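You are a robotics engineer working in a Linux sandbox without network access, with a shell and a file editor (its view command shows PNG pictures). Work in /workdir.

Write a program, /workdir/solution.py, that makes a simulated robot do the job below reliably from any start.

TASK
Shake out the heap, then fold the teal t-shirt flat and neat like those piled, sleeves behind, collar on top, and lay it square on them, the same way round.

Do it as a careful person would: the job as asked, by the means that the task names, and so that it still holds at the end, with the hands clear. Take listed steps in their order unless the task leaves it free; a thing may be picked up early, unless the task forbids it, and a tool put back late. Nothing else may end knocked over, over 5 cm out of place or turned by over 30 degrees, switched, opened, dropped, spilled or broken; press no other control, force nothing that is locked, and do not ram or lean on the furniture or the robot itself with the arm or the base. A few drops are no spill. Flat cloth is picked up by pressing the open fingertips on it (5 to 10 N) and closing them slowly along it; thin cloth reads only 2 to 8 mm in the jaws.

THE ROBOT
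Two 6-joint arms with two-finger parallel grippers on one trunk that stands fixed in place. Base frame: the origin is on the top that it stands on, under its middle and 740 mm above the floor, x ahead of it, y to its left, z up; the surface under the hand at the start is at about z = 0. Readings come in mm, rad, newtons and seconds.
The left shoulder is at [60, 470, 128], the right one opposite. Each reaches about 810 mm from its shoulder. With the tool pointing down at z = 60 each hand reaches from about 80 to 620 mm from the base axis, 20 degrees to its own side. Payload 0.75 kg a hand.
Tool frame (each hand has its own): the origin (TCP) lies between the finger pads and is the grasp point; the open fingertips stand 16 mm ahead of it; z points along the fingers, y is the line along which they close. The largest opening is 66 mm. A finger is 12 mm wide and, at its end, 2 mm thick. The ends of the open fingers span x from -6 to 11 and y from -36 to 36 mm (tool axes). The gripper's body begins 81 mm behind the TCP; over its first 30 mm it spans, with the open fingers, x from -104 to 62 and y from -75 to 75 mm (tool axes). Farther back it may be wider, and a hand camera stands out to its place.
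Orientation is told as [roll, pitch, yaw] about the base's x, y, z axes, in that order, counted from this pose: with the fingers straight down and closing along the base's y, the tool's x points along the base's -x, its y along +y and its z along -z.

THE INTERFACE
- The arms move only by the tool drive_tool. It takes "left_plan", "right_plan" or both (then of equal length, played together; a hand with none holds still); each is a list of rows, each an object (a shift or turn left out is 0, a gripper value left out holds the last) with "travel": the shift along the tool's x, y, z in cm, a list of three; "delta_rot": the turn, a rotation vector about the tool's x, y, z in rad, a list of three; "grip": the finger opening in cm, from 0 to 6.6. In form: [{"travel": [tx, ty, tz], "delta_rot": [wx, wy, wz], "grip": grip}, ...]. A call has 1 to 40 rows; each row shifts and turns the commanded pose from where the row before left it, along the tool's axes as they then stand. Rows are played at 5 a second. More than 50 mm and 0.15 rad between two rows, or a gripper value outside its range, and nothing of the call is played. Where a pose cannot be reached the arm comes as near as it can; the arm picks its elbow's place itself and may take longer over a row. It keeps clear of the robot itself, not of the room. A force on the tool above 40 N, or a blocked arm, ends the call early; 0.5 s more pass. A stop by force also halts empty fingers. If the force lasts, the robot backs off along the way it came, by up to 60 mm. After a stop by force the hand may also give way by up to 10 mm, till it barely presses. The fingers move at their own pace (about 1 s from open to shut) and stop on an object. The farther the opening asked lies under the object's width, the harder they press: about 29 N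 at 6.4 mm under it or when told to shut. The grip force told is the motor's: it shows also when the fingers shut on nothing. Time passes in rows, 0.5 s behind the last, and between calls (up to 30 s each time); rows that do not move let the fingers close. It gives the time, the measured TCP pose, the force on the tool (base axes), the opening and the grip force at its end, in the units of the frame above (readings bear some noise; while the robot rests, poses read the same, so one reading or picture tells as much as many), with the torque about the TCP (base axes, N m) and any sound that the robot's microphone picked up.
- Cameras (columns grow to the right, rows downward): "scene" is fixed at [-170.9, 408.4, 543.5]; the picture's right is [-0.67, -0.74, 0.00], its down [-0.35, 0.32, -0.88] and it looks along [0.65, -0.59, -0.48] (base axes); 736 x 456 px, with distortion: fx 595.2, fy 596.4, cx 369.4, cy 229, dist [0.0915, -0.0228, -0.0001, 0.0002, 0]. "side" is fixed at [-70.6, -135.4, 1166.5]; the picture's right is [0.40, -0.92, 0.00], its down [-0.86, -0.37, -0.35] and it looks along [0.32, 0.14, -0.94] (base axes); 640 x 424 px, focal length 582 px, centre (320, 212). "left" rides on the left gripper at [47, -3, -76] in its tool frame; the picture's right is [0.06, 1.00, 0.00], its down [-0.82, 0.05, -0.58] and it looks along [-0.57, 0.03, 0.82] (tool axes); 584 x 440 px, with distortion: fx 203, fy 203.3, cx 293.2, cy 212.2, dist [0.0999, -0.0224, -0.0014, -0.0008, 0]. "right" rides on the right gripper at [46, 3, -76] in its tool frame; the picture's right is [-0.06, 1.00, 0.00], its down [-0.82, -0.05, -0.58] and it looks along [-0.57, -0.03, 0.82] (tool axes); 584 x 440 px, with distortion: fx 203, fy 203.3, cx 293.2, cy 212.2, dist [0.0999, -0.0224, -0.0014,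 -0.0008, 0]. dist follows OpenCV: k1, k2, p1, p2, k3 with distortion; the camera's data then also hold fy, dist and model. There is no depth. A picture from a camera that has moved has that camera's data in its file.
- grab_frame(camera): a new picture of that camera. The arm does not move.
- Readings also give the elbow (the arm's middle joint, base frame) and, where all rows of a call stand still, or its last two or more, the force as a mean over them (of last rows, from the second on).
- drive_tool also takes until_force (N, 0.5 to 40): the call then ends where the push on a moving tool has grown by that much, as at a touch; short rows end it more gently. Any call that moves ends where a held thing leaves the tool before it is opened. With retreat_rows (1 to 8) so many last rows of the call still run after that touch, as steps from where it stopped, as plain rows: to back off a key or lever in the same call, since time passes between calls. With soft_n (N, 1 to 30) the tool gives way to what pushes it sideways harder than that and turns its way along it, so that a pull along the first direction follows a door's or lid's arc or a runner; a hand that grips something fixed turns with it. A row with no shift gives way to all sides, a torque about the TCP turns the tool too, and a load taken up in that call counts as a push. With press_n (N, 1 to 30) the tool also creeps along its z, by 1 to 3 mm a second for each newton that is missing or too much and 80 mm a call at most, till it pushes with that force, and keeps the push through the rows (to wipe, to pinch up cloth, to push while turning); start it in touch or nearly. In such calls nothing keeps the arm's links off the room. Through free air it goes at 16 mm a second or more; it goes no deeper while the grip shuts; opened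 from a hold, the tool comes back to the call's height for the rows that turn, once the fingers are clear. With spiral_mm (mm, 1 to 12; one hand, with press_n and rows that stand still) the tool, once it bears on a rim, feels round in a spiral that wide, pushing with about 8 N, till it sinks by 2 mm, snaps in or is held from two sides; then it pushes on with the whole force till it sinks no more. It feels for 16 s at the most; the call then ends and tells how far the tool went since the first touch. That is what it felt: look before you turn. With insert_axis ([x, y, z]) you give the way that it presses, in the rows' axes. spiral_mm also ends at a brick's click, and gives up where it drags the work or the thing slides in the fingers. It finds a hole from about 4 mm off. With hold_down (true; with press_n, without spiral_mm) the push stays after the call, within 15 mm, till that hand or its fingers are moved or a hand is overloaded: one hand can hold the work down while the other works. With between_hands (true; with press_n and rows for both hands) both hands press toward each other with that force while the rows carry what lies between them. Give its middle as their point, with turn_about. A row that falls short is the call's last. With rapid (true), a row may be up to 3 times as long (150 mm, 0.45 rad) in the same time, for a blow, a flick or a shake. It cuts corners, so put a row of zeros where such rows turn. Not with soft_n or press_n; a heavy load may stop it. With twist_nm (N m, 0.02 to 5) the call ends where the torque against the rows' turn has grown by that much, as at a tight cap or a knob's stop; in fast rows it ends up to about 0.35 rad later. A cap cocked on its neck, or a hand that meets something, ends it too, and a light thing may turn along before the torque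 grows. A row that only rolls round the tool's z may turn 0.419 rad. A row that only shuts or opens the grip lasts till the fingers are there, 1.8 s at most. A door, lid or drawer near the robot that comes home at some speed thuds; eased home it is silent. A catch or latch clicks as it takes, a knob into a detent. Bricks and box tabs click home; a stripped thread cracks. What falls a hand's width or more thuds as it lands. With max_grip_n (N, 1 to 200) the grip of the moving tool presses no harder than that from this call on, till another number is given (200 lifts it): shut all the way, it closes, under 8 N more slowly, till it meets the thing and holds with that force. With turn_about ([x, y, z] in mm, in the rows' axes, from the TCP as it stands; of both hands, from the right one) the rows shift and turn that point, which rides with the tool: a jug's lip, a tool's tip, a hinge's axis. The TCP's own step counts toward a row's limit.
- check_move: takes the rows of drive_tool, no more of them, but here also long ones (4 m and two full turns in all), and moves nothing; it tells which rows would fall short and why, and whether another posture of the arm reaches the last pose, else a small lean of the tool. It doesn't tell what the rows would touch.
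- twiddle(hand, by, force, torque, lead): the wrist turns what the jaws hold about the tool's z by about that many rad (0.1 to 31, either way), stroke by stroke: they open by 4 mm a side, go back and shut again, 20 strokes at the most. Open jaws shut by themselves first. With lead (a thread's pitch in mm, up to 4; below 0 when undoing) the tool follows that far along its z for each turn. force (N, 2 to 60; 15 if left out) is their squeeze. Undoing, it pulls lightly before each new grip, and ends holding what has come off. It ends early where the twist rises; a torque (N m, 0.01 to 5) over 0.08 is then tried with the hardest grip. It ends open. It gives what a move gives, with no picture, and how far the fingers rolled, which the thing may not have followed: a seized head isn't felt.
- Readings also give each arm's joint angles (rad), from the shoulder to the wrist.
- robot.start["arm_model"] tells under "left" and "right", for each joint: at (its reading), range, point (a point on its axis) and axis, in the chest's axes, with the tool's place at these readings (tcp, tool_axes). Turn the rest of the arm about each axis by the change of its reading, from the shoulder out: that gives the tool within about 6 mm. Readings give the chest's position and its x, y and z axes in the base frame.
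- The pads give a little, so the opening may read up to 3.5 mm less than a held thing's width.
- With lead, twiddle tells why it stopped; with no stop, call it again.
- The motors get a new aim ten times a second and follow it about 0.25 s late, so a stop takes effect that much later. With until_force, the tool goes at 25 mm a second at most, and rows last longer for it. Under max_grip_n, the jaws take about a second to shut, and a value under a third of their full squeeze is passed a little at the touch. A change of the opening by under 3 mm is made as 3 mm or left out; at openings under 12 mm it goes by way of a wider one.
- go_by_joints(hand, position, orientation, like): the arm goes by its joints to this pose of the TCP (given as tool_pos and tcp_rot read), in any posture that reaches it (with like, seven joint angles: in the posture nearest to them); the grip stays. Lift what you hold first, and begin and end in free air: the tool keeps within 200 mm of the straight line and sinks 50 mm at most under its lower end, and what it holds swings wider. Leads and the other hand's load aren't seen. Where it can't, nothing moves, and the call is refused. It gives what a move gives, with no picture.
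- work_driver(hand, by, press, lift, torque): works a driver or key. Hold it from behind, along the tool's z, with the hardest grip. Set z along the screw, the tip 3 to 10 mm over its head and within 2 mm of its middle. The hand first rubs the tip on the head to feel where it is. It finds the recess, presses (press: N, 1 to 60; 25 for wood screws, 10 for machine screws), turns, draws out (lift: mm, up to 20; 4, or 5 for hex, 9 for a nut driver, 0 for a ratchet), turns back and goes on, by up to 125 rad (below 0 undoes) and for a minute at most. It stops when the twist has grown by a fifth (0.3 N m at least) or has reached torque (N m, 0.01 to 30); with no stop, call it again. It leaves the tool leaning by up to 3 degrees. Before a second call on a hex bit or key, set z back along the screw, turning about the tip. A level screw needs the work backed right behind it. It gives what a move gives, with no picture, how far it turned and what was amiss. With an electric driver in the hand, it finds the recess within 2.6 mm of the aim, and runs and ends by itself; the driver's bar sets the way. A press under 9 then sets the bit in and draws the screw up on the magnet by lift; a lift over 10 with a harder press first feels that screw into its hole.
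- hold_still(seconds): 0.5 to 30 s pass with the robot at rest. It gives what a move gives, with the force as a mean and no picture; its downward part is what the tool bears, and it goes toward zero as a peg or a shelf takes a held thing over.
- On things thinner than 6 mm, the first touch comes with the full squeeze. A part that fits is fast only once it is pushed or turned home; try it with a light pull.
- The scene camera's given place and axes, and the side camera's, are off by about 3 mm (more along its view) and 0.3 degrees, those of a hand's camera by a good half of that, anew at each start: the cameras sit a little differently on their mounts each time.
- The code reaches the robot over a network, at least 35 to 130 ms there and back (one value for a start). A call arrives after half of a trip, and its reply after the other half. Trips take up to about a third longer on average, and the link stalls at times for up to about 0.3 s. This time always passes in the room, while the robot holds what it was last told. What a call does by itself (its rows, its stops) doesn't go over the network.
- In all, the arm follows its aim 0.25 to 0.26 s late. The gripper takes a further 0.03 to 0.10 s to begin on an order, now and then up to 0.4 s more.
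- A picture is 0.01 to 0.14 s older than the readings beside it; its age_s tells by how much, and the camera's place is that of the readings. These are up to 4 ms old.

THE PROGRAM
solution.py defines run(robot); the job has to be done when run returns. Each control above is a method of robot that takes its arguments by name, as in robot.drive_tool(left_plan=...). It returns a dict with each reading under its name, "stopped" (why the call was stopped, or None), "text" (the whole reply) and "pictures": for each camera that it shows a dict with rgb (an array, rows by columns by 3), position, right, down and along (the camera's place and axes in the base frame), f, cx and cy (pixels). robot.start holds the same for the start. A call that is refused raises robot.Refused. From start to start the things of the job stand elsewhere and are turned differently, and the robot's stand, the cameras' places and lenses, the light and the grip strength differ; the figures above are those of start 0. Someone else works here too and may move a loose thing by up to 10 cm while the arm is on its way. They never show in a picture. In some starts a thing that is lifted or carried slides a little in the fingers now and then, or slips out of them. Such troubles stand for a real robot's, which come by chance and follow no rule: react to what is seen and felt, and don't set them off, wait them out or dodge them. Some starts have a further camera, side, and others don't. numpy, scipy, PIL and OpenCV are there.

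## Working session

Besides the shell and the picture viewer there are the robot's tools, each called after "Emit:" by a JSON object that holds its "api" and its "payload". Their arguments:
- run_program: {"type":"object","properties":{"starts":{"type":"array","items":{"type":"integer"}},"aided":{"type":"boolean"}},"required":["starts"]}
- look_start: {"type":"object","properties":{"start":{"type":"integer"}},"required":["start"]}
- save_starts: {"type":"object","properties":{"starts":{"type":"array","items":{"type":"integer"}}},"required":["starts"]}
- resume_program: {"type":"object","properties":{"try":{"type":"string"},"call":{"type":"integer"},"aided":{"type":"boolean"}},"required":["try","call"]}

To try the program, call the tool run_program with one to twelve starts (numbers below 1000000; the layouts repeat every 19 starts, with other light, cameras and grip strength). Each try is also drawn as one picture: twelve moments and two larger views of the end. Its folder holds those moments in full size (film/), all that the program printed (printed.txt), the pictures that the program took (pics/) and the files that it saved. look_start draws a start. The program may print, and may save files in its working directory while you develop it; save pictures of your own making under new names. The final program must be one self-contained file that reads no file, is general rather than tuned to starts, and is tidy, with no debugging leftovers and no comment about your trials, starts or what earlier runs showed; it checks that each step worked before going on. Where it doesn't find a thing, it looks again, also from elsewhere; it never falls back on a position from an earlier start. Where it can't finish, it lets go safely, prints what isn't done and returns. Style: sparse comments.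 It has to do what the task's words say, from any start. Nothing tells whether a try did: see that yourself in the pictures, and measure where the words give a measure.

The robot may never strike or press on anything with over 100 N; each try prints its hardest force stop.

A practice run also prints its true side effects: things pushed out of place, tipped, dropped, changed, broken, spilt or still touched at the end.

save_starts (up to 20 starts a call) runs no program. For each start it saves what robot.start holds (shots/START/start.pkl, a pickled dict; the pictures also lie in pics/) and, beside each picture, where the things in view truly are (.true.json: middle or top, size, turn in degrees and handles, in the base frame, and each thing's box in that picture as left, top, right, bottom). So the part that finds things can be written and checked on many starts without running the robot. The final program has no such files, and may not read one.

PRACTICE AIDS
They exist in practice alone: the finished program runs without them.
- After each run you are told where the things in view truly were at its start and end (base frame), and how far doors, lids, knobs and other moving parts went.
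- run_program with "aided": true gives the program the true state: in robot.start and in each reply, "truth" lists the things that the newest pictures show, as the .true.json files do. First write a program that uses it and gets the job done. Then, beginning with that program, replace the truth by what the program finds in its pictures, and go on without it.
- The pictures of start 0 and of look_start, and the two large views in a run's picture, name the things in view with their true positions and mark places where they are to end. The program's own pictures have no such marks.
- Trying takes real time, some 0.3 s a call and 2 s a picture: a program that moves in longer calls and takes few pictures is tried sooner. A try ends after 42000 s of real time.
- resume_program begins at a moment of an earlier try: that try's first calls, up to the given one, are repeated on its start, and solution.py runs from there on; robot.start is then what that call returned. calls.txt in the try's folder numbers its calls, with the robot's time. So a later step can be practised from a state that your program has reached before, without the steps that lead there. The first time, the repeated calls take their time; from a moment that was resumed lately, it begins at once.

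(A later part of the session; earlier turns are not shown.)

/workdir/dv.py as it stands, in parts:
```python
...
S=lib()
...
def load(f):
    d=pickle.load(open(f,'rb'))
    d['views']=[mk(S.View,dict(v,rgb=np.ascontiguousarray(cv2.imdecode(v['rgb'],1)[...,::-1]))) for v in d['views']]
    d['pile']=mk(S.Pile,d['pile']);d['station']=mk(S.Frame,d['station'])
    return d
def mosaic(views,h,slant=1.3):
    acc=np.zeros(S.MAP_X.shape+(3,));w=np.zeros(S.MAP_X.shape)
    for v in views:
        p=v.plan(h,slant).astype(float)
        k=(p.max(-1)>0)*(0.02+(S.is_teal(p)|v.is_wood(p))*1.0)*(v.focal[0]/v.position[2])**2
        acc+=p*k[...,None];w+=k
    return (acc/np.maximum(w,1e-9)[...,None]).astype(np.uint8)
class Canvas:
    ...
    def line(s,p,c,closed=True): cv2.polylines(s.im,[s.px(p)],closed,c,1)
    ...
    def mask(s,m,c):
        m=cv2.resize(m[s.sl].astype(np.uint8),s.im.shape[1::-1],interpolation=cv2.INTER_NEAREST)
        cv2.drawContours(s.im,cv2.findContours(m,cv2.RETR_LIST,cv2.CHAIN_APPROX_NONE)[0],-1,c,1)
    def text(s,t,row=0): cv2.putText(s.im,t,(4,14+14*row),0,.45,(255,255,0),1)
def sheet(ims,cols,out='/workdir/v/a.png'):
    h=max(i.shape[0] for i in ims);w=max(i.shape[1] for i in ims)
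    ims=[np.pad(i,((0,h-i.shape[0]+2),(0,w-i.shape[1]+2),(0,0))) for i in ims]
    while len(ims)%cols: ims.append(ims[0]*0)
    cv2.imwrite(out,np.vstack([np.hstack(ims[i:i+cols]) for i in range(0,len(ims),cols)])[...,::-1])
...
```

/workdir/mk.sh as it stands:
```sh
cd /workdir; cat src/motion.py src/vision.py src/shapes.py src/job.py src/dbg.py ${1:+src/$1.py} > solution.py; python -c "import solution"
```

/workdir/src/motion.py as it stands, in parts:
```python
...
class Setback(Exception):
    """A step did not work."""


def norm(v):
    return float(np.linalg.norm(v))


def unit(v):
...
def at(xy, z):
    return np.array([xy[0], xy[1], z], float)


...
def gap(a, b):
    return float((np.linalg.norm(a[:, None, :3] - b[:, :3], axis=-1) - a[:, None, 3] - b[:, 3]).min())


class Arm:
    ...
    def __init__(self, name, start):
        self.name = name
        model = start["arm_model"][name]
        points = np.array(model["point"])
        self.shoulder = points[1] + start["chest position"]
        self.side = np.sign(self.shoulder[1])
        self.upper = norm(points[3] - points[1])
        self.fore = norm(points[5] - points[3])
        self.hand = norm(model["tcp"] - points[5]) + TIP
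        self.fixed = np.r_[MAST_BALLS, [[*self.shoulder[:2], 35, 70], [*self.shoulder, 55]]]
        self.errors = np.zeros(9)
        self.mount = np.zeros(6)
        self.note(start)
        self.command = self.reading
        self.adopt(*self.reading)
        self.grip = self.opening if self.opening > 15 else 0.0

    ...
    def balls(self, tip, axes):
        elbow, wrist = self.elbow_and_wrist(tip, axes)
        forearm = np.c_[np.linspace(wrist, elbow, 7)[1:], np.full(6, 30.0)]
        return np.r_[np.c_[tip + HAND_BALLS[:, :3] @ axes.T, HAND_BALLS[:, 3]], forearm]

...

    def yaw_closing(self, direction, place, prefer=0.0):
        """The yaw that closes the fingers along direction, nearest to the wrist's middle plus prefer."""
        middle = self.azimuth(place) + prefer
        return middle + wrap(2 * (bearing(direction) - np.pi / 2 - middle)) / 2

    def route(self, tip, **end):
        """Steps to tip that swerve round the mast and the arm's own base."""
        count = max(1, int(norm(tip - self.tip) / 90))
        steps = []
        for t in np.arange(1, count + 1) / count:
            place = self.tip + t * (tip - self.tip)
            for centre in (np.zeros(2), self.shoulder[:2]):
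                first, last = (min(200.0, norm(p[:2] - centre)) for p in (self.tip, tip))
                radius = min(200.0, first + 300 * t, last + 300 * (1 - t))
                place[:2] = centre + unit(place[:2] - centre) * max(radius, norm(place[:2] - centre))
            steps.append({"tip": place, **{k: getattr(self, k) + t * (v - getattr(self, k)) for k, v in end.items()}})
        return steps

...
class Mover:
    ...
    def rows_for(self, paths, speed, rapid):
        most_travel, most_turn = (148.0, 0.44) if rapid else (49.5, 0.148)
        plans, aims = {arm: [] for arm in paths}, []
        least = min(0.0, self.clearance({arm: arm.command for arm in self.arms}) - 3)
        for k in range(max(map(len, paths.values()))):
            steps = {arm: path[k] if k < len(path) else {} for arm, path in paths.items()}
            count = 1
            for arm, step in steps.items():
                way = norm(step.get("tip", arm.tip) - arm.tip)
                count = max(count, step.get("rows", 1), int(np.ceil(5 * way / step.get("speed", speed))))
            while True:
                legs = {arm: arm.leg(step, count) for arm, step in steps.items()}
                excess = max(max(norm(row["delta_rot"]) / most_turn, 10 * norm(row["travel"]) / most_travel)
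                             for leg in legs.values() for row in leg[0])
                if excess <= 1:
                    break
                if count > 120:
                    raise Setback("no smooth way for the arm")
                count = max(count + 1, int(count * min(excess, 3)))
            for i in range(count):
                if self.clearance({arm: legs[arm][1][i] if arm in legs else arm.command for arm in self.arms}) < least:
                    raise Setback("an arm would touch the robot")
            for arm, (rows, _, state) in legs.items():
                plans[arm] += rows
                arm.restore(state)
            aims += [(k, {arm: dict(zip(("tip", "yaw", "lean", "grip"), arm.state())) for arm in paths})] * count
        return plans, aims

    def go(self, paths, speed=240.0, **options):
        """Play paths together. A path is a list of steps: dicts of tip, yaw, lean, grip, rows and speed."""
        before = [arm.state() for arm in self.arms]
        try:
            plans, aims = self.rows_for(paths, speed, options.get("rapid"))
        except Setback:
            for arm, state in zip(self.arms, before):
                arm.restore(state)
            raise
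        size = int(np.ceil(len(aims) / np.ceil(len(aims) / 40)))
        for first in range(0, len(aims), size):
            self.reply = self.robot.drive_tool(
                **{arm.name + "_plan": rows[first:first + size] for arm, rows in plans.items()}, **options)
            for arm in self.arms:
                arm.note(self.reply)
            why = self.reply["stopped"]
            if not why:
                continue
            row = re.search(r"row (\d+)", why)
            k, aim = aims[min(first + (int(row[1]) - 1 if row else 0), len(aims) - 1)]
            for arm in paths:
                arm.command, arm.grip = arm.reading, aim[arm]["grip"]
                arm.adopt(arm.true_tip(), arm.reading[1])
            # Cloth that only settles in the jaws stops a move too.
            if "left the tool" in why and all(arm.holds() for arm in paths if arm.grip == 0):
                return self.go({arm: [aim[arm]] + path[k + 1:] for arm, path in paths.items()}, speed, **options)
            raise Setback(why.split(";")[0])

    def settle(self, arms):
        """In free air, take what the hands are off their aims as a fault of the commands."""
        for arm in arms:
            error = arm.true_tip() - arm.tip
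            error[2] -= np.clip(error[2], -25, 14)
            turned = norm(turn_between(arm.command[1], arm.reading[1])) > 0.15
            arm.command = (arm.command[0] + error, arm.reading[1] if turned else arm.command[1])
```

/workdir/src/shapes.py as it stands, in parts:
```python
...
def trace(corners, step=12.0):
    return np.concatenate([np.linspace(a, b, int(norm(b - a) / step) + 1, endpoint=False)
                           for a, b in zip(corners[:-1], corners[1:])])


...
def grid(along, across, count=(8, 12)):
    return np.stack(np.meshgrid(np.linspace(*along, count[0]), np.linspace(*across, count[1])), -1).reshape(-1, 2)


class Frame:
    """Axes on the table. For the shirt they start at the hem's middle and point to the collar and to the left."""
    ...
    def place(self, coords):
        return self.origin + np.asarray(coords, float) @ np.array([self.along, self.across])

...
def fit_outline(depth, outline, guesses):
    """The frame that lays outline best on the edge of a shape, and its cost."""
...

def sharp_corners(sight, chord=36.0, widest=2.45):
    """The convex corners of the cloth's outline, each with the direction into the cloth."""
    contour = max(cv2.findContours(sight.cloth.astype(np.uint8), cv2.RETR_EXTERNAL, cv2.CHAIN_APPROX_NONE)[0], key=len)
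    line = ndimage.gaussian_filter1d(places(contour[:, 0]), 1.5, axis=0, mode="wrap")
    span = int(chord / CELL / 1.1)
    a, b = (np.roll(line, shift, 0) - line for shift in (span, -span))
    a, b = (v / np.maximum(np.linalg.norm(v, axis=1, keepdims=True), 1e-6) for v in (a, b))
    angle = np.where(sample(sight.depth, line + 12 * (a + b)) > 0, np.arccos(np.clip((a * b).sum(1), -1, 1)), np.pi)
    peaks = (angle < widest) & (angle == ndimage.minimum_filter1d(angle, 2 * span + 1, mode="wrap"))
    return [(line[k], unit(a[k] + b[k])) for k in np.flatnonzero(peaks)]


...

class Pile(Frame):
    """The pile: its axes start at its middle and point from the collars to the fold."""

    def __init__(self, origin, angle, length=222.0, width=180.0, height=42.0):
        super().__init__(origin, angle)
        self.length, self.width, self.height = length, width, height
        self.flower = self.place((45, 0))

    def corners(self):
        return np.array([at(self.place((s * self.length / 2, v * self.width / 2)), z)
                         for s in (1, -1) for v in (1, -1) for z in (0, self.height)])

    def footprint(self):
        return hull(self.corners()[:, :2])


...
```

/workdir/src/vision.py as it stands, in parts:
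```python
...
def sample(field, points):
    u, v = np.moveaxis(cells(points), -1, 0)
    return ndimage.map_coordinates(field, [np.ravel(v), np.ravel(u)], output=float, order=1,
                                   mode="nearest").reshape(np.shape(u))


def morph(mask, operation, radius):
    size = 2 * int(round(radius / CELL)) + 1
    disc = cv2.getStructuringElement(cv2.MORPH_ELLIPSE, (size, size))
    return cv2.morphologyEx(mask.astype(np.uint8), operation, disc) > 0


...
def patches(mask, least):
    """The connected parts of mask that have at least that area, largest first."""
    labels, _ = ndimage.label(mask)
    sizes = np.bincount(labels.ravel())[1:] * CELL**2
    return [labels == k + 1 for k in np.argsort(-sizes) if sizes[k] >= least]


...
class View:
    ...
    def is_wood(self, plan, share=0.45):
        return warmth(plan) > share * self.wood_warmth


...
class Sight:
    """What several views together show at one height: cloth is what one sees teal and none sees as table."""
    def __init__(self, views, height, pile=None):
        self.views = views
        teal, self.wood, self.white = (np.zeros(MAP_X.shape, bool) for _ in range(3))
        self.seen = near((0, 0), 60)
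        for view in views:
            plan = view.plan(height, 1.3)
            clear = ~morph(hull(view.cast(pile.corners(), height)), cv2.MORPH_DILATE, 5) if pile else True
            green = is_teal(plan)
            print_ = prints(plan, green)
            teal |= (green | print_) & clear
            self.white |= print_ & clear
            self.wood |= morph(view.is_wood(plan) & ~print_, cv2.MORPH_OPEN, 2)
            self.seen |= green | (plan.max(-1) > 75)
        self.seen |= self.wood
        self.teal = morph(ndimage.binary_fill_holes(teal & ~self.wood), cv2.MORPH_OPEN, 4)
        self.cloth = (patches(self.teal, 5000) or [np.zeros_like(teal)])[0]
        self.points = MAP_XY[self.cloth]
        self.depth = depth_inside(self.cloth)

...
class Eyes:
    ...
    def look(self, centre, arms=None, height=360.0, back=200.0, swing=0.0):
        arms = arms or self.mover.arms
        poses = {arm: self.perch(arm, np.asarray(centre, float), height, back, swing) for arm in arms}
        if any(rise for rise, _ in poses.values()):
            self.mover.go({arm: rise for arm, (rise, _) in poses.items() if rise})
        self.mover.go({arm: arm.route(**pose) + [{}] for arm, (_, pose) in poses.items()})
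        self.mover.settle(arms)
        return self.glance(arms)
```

View /workdir/v/a.png

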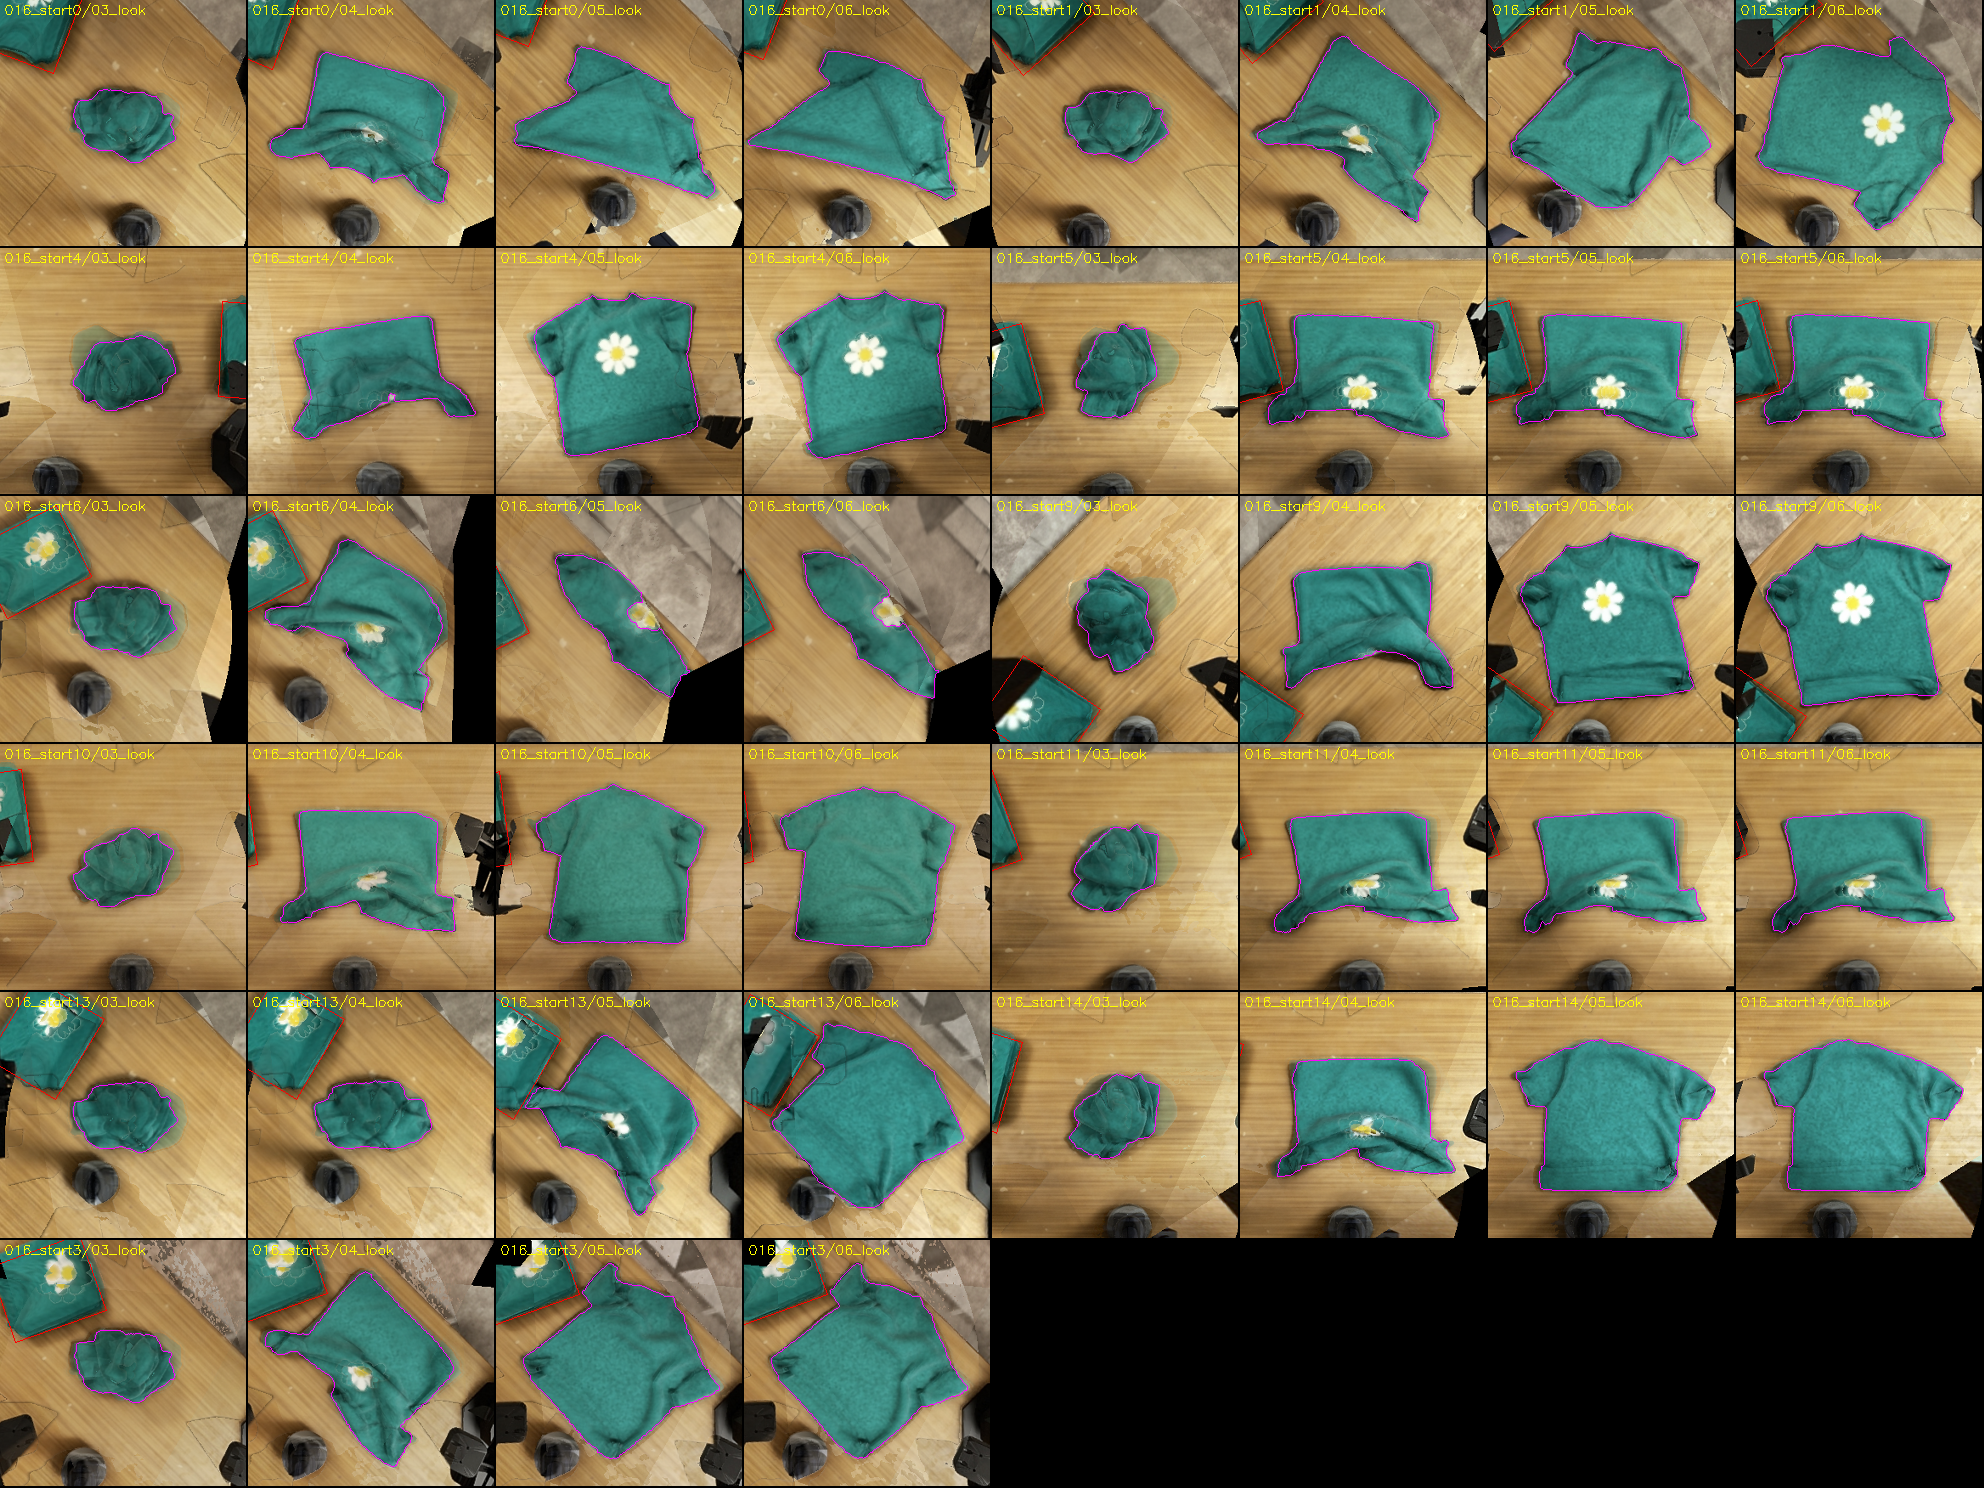

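```bash
cd /workdir && sed -n '/> lay_flat/,/< observe/p' runs/016_start10/log.txt | head -24 | cut -c1-200; echo; grep -v "^  reg" runs/016_start15/log.txt | sed -n '/^pile/,$p' | head -12 | cut -c1-220; for i in runs/016_*; do echo $i $(grep ^pile $i/log.txt | cut -c1-100) $(grep -c "> view_closely" $i/log.txt); done; ls runs/016_start10/film; cat old/*.py | grep -n "424\|445" ; grep -n "424\|445" src/e*.py runs/007_start11/solution.py | head
```

```text
> lay_flat call 54 [[[[393.2 130.9], [-0.8 -0.7]], [[ 369.7 -188.8], [-0.7  0.8]]], Frame([ 82.4 -20.3],-2.7)]
> pinch call 54 [{left:[[387.1 125.7], -0.86, [0. 0.], 45], right:[[ 364.4 -182.8], 0.71, [0. 0.], 45]}]
  reg 132(9,4.2) 119(6,2.5)
  go 55 t84 real 390  | l [387. 126. 135.] e [ 3. -4.  0.] F [-12.  10.  -5.] o 44.9 | r [ 364. -183.  135.] e [-1. -1.  0.] F [-8. -7. -2.] o 45.1
  reg 30(7,1.8) 43(4,1.6)
  go 59 t86 real 394  | l [387. 126.  40.] e [ 3. -6.  2.] F [ 2. -2.  4.] o 44.9 | r [ 364. -183.   40.] e [4. 3. 7.] F [0. 1. 5.] o 45.1
  go 60 t87 real 404  | l [387. 126.  -2.] e [-0. -2.  7.] F [ 3. -3.  9.] o 45.1 | r [ 364. -183.   -1.] e [3. 3. 7.] F [ 1.  1. 13.] o 45.1
  go 61 t88 real 421  | l [387. 126.  -7.] e [-0. -2. 11.] F [-6.  6. 13.] o 45.1
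  go 62 t90 real 471  | l [387. 126.  -7.] e [-4. -8. 11.] F [-7.  4. 12.] o 3.4 | r [ 364. -183.   -1.] e [1. 7. 7.] F [3. 4. 9.] o 2.6
  go 63 t94 real 524  | l [299. 113. 485.] e [ -0.  -1. -11.] F [ 1. -1. -5.] o 3.1 | r [ 286. -173.  485.] e [ 1. -6. -5.] F [ 1.  0. -5.] o 2.4
  go 64 t95 real 533  | l [299. 113. 485.] e [ -0.  -1. -10.] F [ 3. -2. -4.] o 3.1 | r [ 286. -173.  485.] e [ 1. -5. -5.] F [ 1. -0. -4.] o 2.4
  go 65 t97 real 551  | l [299. 113. 485.] e [ 7. -3. -2.] F [ 10. -10.  17.] o 3.1 | r [ 286. -173.  485.] e [ 2.  2. -5.] F [6. 6. 9.] o 2.4
  go 66 t102 real 618  | l [101. 122.  15.] e [ 0. -0.  3.] F [ 1. -2.  4.] o 3.1 | r [  88. -164.   15.] e [4. 2. 1.] F [ 1. -3.  3.] o 2.4
  go 67 t104 real 633  | l [ 84. 140. 125.] e [ 5.  5. -8.] F [ 1. -2. -7.] o 28.3 | r [  69. -181.  125.] e [ 2.  0. -7.] F [ 0.  1. -7.] o 28.3
> observe call 67 []
  go 68 t106 real 635  | l [188. 149. 360.] e [-2.  6. -3.] F [ -4.   6. -11.] o 66.0 | r [ 177. -218.  360.] e [-1. -3. -2.] F [-2. -5. -9.] o 66.0
< observe Sight(112764,white 0)
> lay_flat call 71 [[[[100.  143.2], [ 0.7 -0.7]], [[  90.8 -169.6], [0.7 0.7]]], Frame([ 82.4 -20.3],-2.7)]
> pinch call 71 [{left:[[105.5 137.3], -2.39, [0. 0.], 45], right:[[  96.6 -164.1], 2.33, [0. 0.], 45]}]
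  reg 145(8,3.7) 95(5,1.0)
  go 72 t110 real 641  | l [106. 137. 135.] e [ 6. -3.  2.] F [-0. -1.  5.] o 45.1 | r [  97. -164.  135.] e [4. 1. 4.] F [-0.  1.  6.] o 45.1
  reg 21(9,1.1) 25(3,1.2)
  go 76 t112 real 645  | l [106. 137.  40.] e [ 6. -6.  2.] F [ 1. -1.  4.] o 45.1 | r [  97. -164.   40.] e [5. 4. 6.] F [1. 1. 4.] o 45.1
  go 77 t114 real 652  | l [106. 137.   2.] e [ 3. -2.  5.] F [ 2. -1.  9.] o 44.9 | r [  97. -164.    2.] e [1. 1. 4.] F [1. 2. 6.] o 45.1

pile Pile([-131.   263.3],69.4,227x191x35,fl [-113.7  300.9]) station Frame([ 86.  -55.8],3.3) (array([ 0.4,  0.2, -0.8, -0.5, -0.3,  3.7]), array([-5.1, -0.8, -0.8])) (array([ 0.8,  0. ,  0.1, -1.6,  0.3,  0.8]), array(
  dump 2 survey calls 33
> observe call 33 []
  go 34 t61 real 171  | l [138. 297. 360.] e [-3.  1. -6.] F [-2.  1. -6.] o 66.0 | r [192. -86. 360.] e [-1. -3. -7.] F [ -3. -11. -10.] o 66.0
< observe Sight(30804,white 0)
  dump 3 look calls 37
> shirt_frame call 37 []
> find_hem call 37 []
> spread call 37 []
> pinch call 37 [{left:[[335.6 117.9], -3.12, [-0.3 -0. ], 45], right:[[109.6 113.4], 0.02, [0.3 0. ], 45]}]
  go 37 t61 real 175  | l [138. 297. 360.] e [-3.  1. -6.] F [-2.  1. -6.] o 66.0 | r [192. -86. 360.] e [-1. -3. -7.] F [ -3. -11. -10.] o 66.0
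  SETBACK pinch an arm would touch the robot
runs/016_start0 pile Pile([510.1 255. ],-20.5,222x192x35,fl [549. 239.5]) station Frame([66.4 15.2],-15.0) (array([ 1
runs/016_start1 pile Pile([518.6 134.6],-48.7,222x189x35,fl [548.3 103.8]) station Frame([ 64. -10.1],-30.6) (array 1
runs/016_start10 pile Pile([366.8 339. ],7.4,220x184x35,fl [408.9 346. ]) station Frame([ 82.4 -20.3],-2.7) (array([- 1
runs/016_start11 pile Pile([373.8 385.1],18.8,221x188x35,fl [413.1 398.7]) station Frame([83. -4.8],0.7) (array([ 0. 1
runs/016_start13 pile Pile([338.3 123.9],-31.2,220x190x40,fl [372.8 101.2]) station Frame([ 62. -18.6],-39.6) (array 1
runs/016_start14 pile Pile([346.1 374.3],-15.9,222x187x40,fl [386.1 361.2]) station Frame([ 82.8 -28.7],-0.0) (array( 1
runs/016_start15 pile Pile([-131. 263.3],69.4,227x191x35,fl [-113.7 300.9]) station Frame([ 86. -55.8],3.3) (arra 1
runs/016_start3 pile Pile([422.5 86.5],-70.8,226x190x35,fl [438.3 47.2]) station Frame([ 87.3 -13. ],-45.0) (array 1
runs/016_start4 pile Pile([ 300.4 -476.6],177.1,225x186x35,fl [ 258.7 -474.7]) station Frame([ 91.4 -28.5],11.7) (ar 1
runs/016_start5 pile Pile([272.9 281.2],14.3,220x185x36,fl [314.4 289.4]) station Frame([60. -1.3],-5.2) (array([-0 1
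runs/016_start6 pile Pile([305. 138.],-63.3,222x186x37,fl [324.6 100.6]) station Frame([ 33.2 -52.7],-32.3) (array([ 1
runs/016_start9 pile Pile([ 51.3 225.1],55.4,223x186x37,fl [ 76.2 258.9]) station Frame([104.5 -72.6],3.7) (array([- 1
00_0s.png
01_9s.png
02_21s.png
03_59s.png
04_71s.png
05_84s.png
06_90s.png
07_102s.png
08_117s.png
09_131s.png
10_149s.png
11_163s.png
28:    R.errors=np.array([0.0011, -0.0011, 0.00068, -0.00435, -0.00726, 0.0227, 0.29249, 2.11813, 0.44577]);R.mount=np.array([-0.00243, -0.00109, -0.00092, 0.99259, 0.93897, 1.07086])
```

View /workdir/runs/016_start10/film.png

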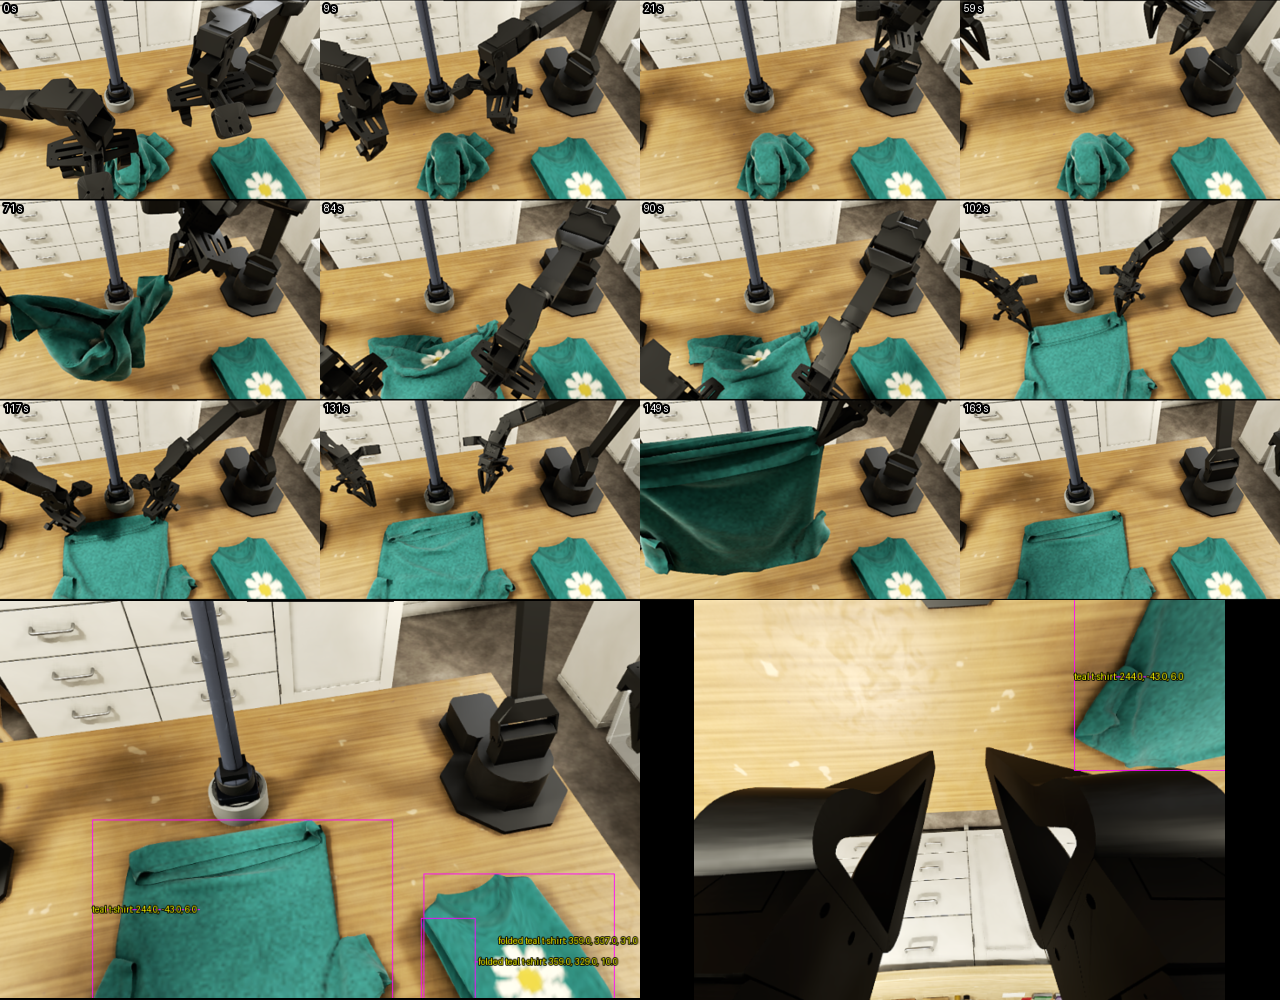

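```bash
cd /workdir && grep -n "def run" -A40 runs/007_start11/solution.py | cut -c1-220 | head -60; for k in 0 6 3 14 13; do echo == $k; grep -E "^< find_hem|SETBACK|^> (spread|lay_flat)" runs/016_start$k/log.txt | cut -c1-160; done; grep -B3 "SETBACK" runs/016_start14/log.txt | head -8 | cut -c1-200
```

```text
378:def run(robot):
379-    m=Mover(robot);L,R=m.arms
380-    m.go({a:[dict(tip=np.array([260,a.side*620,280.]),yaw=a.side*.6,lean=UPRIGHT)] for a in m.arms})
381-    V=lambda c:View(robot.grab_frame(camera=c)['pictures'][c])
382-    ref=grain(V('side'));S={L:[],R:[]}
383-    for x,y,z,yaw,lx,ly in [(300,260,230,-.9,-.1,.2),(250,170,190,-2.0,.1,.2),(330,160,210,-2.3,-.1,-.25),(150,190,190,-1.2,-.25,.1),(200,160,200,0.,-.3,-.3)]:
384-        m.go({a:[dict(tip=np.array([x,y*a.side,z]),yaw=yaw*a.side,lean=np.array([lx,ly*a.side])),dict(rows=1)] for a in m.arms})
385-        for a in m.arms:
386-            v=V(a.name);j=a.joints(*a.reading);g=register(ref,hand_view(a,v,j))
387-            log(a.name,g and len(g[1]))
388-            if g: S[a].append((v,j,g[1],g[2]))
389-    for a in m.arms:
390-        fit_arm(a,S[a]);log(a.name,np.degrees(a.errors[:6]),a.errors[6:],a.errors.round(5).tolist(),a.mount.round(5).tolist())
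391-    t=[t for t in robot.start['truth'] if t['name']=='teal t-shirt'][0];c=np.array(t['centre'][:2]);oc=np.array(t['own_corners'])[:,:2]
392-    a,b=oc[2],oc[3]
393-    if a[1]<b[1]:a,b=b,a
394-    d=unit(a-b)
395-    pinch(m,{L:(a-d*3,perp(d),-d*.3,45),R:(b+d*3,perp(d),d*.3,45)},hover=80)
396-    two=lambda pts,w,**k:{x:[dict(tip=np.array([px,x.side*w,pz],float),**k) for px,pz in pts] for x in m.arms}
397-    m.go({x:[dict(tip=at(x.tip,150)),dict(tip=np.array([260,x.side*100,400.]),yaw=-x.side*np.pi/2,lean=np.array([0,-.5*x.side])),dict(tip=np.array([260,x.side*115,400.]))] for x in m.arms});show(m,'up')
398-    m.go(two([(260,400)],270),until_force=10);show(m,'taut');log(m.reply['text'][:200])
399-    snap(m,'a')
400-    w=(L.true_tip()[1]-R.true_tip()[1])/2-15
401-    m.go(two([(260,400)],w))
402-    m.go(two([(320,380),(200,400),(320,380),(260,400)],w),speed=600,rapid=True)
403-    m.go(two([(440,340),(420,270),(330,170),(220,80),(150,35)],w));show(m,'laid')
404-    m.go({a:[dict(grip=50)] for a in m.arms})
405-    park(m);snap(m,'b')
406-    oc=np.array(truth(m)['own_corners'])[:,:2];a,b=oc[0],oc[1];log(truth(m))
407-    if a[1]<b[1]:a,b=b,a
408-    d=unit(a-b);n=perp(d)
409-    pinch(m,{L:(a-d*14+n*2,n,(0,0),45),R:(b+d*14+n*2,n,(0,0),45)},tag='p')
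410-    m.go(two([(380,100),(300,300),(300,490)],138));show(m,'up');snap(m,'c',('scene','left','right'))
411-    m.go(two([(360,470),(240,470),(360,470),(300,490)],138),speed=600,rapid=True);show(m,'shaken')
412-    m.go(two([(520,440),(490,380),(420,290)],138));m.go(two([(270,150),(150,60),(100,22),(88,14)],138,lean=np.array([.6,0])));show(m,'laid')
413-    snap(m,'q',('scene','left','right'))
414-    m.go({a:[dict(grip=30),dict(tip=a.tip+[-25,0,20])] for a in m.arms})
415-    park(m);show(m,'park');snap(m,'d');log(truth(m))
== 0
> spread call 37 []
> spread call 59 []
> spread call 79 []
> spread call 99 []
== 6
> spread call 37 []
> spread call 59 []
> spread call 90 []
  SETBACK pinch a hand has no cloth
> spread call 139 []
  SETBACK pinch a hand has no cloth
== 3
> spread call 37 []
< find_hem [[[ 422.8 -140. ], [-1.  0.]], [[ 194.  -347.9], [0. 1.]]]
> lay_flat call 54 [[[[ 422.8 -140. ], [-1.  0.]], [[ 194.  -347.9], [0. 1.]]], Frame([ 87.3 -13. ],-45.0)]
< find_hem [[[218.   81.6], [-0.1 -1. ]], [[ -13.4 -124. ], [ 1.  -0.1]]]
> lay_flat call 71 [[[[218.   81.6], [-0.1 -1. ]], [[ -13.4 -124. ], [ 1.  -0.1]]], Frame([ 87.3 -13. ],-45.0)]
  SETBACK pinch an arm would touch the robot
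< find_hem [[[216.   81.9], [-0.1 -1. ]], [[ -13. -122.], [ 1.  -0.1]]]
> lay_flat call 76 [[[[216.   81.9], [-0.1 -1. ]], [[ -13. -122.], [ 1.  -0.1]]], Frame([ 87.3 -13. ],-45.0)]
  SETBACK pinch an arm would touch the robot
== 14
> spread call 37 []
< find_hem [[[385.2 125.7], [-0.8 -0.7]], [[ 366.  -167.7], [-0.7  0.8]]]
> lay_flat call 55 [[[[385.2 125.7], [-0.8 -0.7]], [[ 366.  -167.7], [-0.7  0.8]]], Frame([ 82.8 -28.7],-0.0)]
< find_hem [[[ 76.3 110.3], [ 0.7 -0.7]], [[  96.  -203.3], [0.7 0.7]]]
> lay_flat call 71 [[[[ 76.3 110.3], [ 0.7 -0.7]], [[  96.  -203.3], [0.7 0.7]]], Frame([ 82.8 -28.7],-0.0)]
  SETBACK pinch an arm would touch the robot
< find_hem [[[ 76.3 110.3], [ 0.7 -0.7]], [[  80.3 -190. ], [0.7 0.7]]]
> lay_flat call 76 [[[[ 76.3 110.3], [ 0.7 -0.7]], [[  80.3 -190. ], [0.7 0.7]]], Frame([ 82.8 -28.7],-0.0)]
  SETBACK pinch an arm would touch the robot
== 13
> spread call 37 []
  SETBACK spread stopped in row 3 (left hand): the held thing left the tool
> spread call 51 []
< find_hem [[[ 393.9 -116. ], [-1. -0.]], [[ 184.  -335.5], [-0.  1.]]]
> lay_flat call 69 [[[[ 393.9 -116. ], [-1. -0.]], [[ 184.  -335.5], [-0.  1.]]], Frame([ 62.  -18.6],-39.6)]
> spread call 86 []
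  SETBACK pinch a hand has no cloth
> pinch call 71 [{left:[[ 82.3 105. ], -2.29, [0. 0.], 45], right:[[ 101.3 -197.3], 2.42, [0. 0.], 45]}]
  reg 105(3,1.6) 112(3,0.9)
  go 71 t110 real 682  | l [186. 156. 360.] e [-4.  4. -0.] F [ -3.   7. -10.] o 65.8 | r [ 177. -212.  360.] e [-1. -7.  0.] F [ -2.  -5. -10.] o 65.7
  SETBACK pinch an arm would touch the robot
--
> pinch call 76 [{left:[[ 82.1 104.7], -2.34, [0. 0.], 45], right:[[  85.9 -184.3], 2.37, [0. 0.], 45]}]
  reg 121(4,2.9) 110(5,1.9)
  go 76 t113 real 687  | l [179. 132. 360.] e [3. 3. 1.] F [-2.  9. -9.] o 65.8 | r [ 163. -240.  360.] e [1. 3. 2.] F [3. 4. 8.] o 65.7
```

```bash
cd /workdir && python - <<'EOF'
s=open('src/motion.py').read()
s=s.replace('''    """A step did not work."""

''','''    """A step did not work."""


class NoWay(Setback):
    """A move was not begun, as the arms cannot make it safely."""

''')
s=s.replace('raise Setback("no smooth way','raise NoWay("no smooth way').replace('raise Setback("an arm would','raise NoWay("an arm would')
s=s.replace('''        except Setback:
            for arm, state''','''        except NoWay:
            for arm, state''')
a=s.index("    def yaw_closing");b=s.index("    def route")
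s=s[:a]+s[b:]
s=s.replace('''    def settle(self, arms):''','''    def travel(self, goals):
        """Take the hands to their goals: straight, or else turning them beside their own shoulders first."""
        def paths(goals):
            return {arm: arm.route(**goal) + [{}] for arm, goal in goals.items()}

        try:
            self.go(paths(goals))
        except NoWay:
            for arm in goals:
                self.go(paths({arm: dict(tip=arm.home)}))
            self.go({arm: [dict(goal, tip=arm.home)] for arm, goal in goals.items()})
            for arm, goal in goals.items():
                self.go(paths({arm: goal}))

    def settle(self, arms):''')
s=s.replace('''        self.errors = np.zeros(9)
''','''        self.home = at(self.shoulder + [230, -60 * self.side, 0], 300)
        self.errors = np.zeros(9)
''')
open('src/motion.py','w').write(s)

s=open('src/vision.py').read()
s=s.replace('''            self.wood |= morph(view.is_wood(plan) & ~print_, cv2.MORPH_OPEN, 2)
''','''            for patch in patches(morph(view.is_wood(plan) & ~print_, cv2.MORPH_OPEN, 2), 1500):
                self.wood |= patch
''')
s=s.replace('''        self.mover.go({arm: arm.route(**pose) + [{}] for arm, (_, pose) in poses.items()})
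''','''        self.mover.travel({arm: pose for arm, (_, pose) in poses.items()})
''')
open('src/vision.py','w').write(s)

s=open('src/shapes.py').read()
a=s.index("def sharp_corners");b=s.index("class Pile")
s=s[:a]+'''def hems(sight):
    """Frames in which the cloth ends like the shirt's hem, each with its misfit in mm."""
    outline = trace(np.array([(110, 154), (0, 154), (0, -154), (110, -154)], float))
    inside = grid((25, 130), (-125, 125))
    found = []
    for angle in np.arange(0, 2 * np.pi, np.pi / 12):
        coords = Frame((0, 0), angle).coords(sight.points)
        low = np.percentile(coords[:, 0], 1.5)
        end = coords[coords[:, 0] < low + 90, 1]
        guess = Frame(Frame((0, 0), angle).place((low, (end.min() + end.max()) / 2)), angle)
        frame, _ = fit_outline(sight.depth, outline, [guess])
        misfit = (np.minimum(abs(sample(sight.depth, frame.place(outline))), 30).mean()
                  + 40 * (sample(sight.depth, frame.place(inside)) < 0).mean())
        if all(norm(frame.origin - other.origin) > 30 for other, _ in found):
            found.append((frame, misfit))
    return found


'''+s[b:]
s=s.replace('''    def footprint(self):''','''    def gap(self, balls):
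        offsets = np.c_[abs(self.coords(balls[:, :2])), balls[:, 2]] - (self.length / 2, self.width / 2, self.height + 6)
        return float((np.linalg.norm(np.maximum(offsets, 0), axis=1) - balls[:, 3]).min())

    def footprint(self):''')
open('src/shapes.py','w').write(s)
EOF
cat > hm.py <<'EOF'
from dv import *
ims=[]
for f in [f for a in sys.argv[1:] for f in sorted(glob.glob('runs/'+a+'*.pkl'))]:
    d=load(f);s=S.Sight(d['views'],d['height'],d['pile']);m=s.points.mean(0)
    c=Canvas(mosaic(d['views'],3),(m[0]-290,m[0]+290,m[1]-290,m[1]+290),0.7);c.mask(s.cloth,(255,0,255))
    H=sorted(S.hems(s),key=lambda h:h[1])
    for (fr,e),col in zip(H[:2],((255,255,255),(255,0,0))): c.line(fr.place([(110,154),(0,154),(0,-154),(110,-154)]),col,False)
    c.text(f[14:-9]+' '+' '.join('%.1f'%e for _,e in H[:3]));ims.append(c.im)
sheet(ims,9)
EOF
python hm.py '016_start[01469]/0[456]' '016_start1[034]/0[456]' '016_start3/0[45]' '015_start[012]/0[456]_look'
```

```text
(no output)
```

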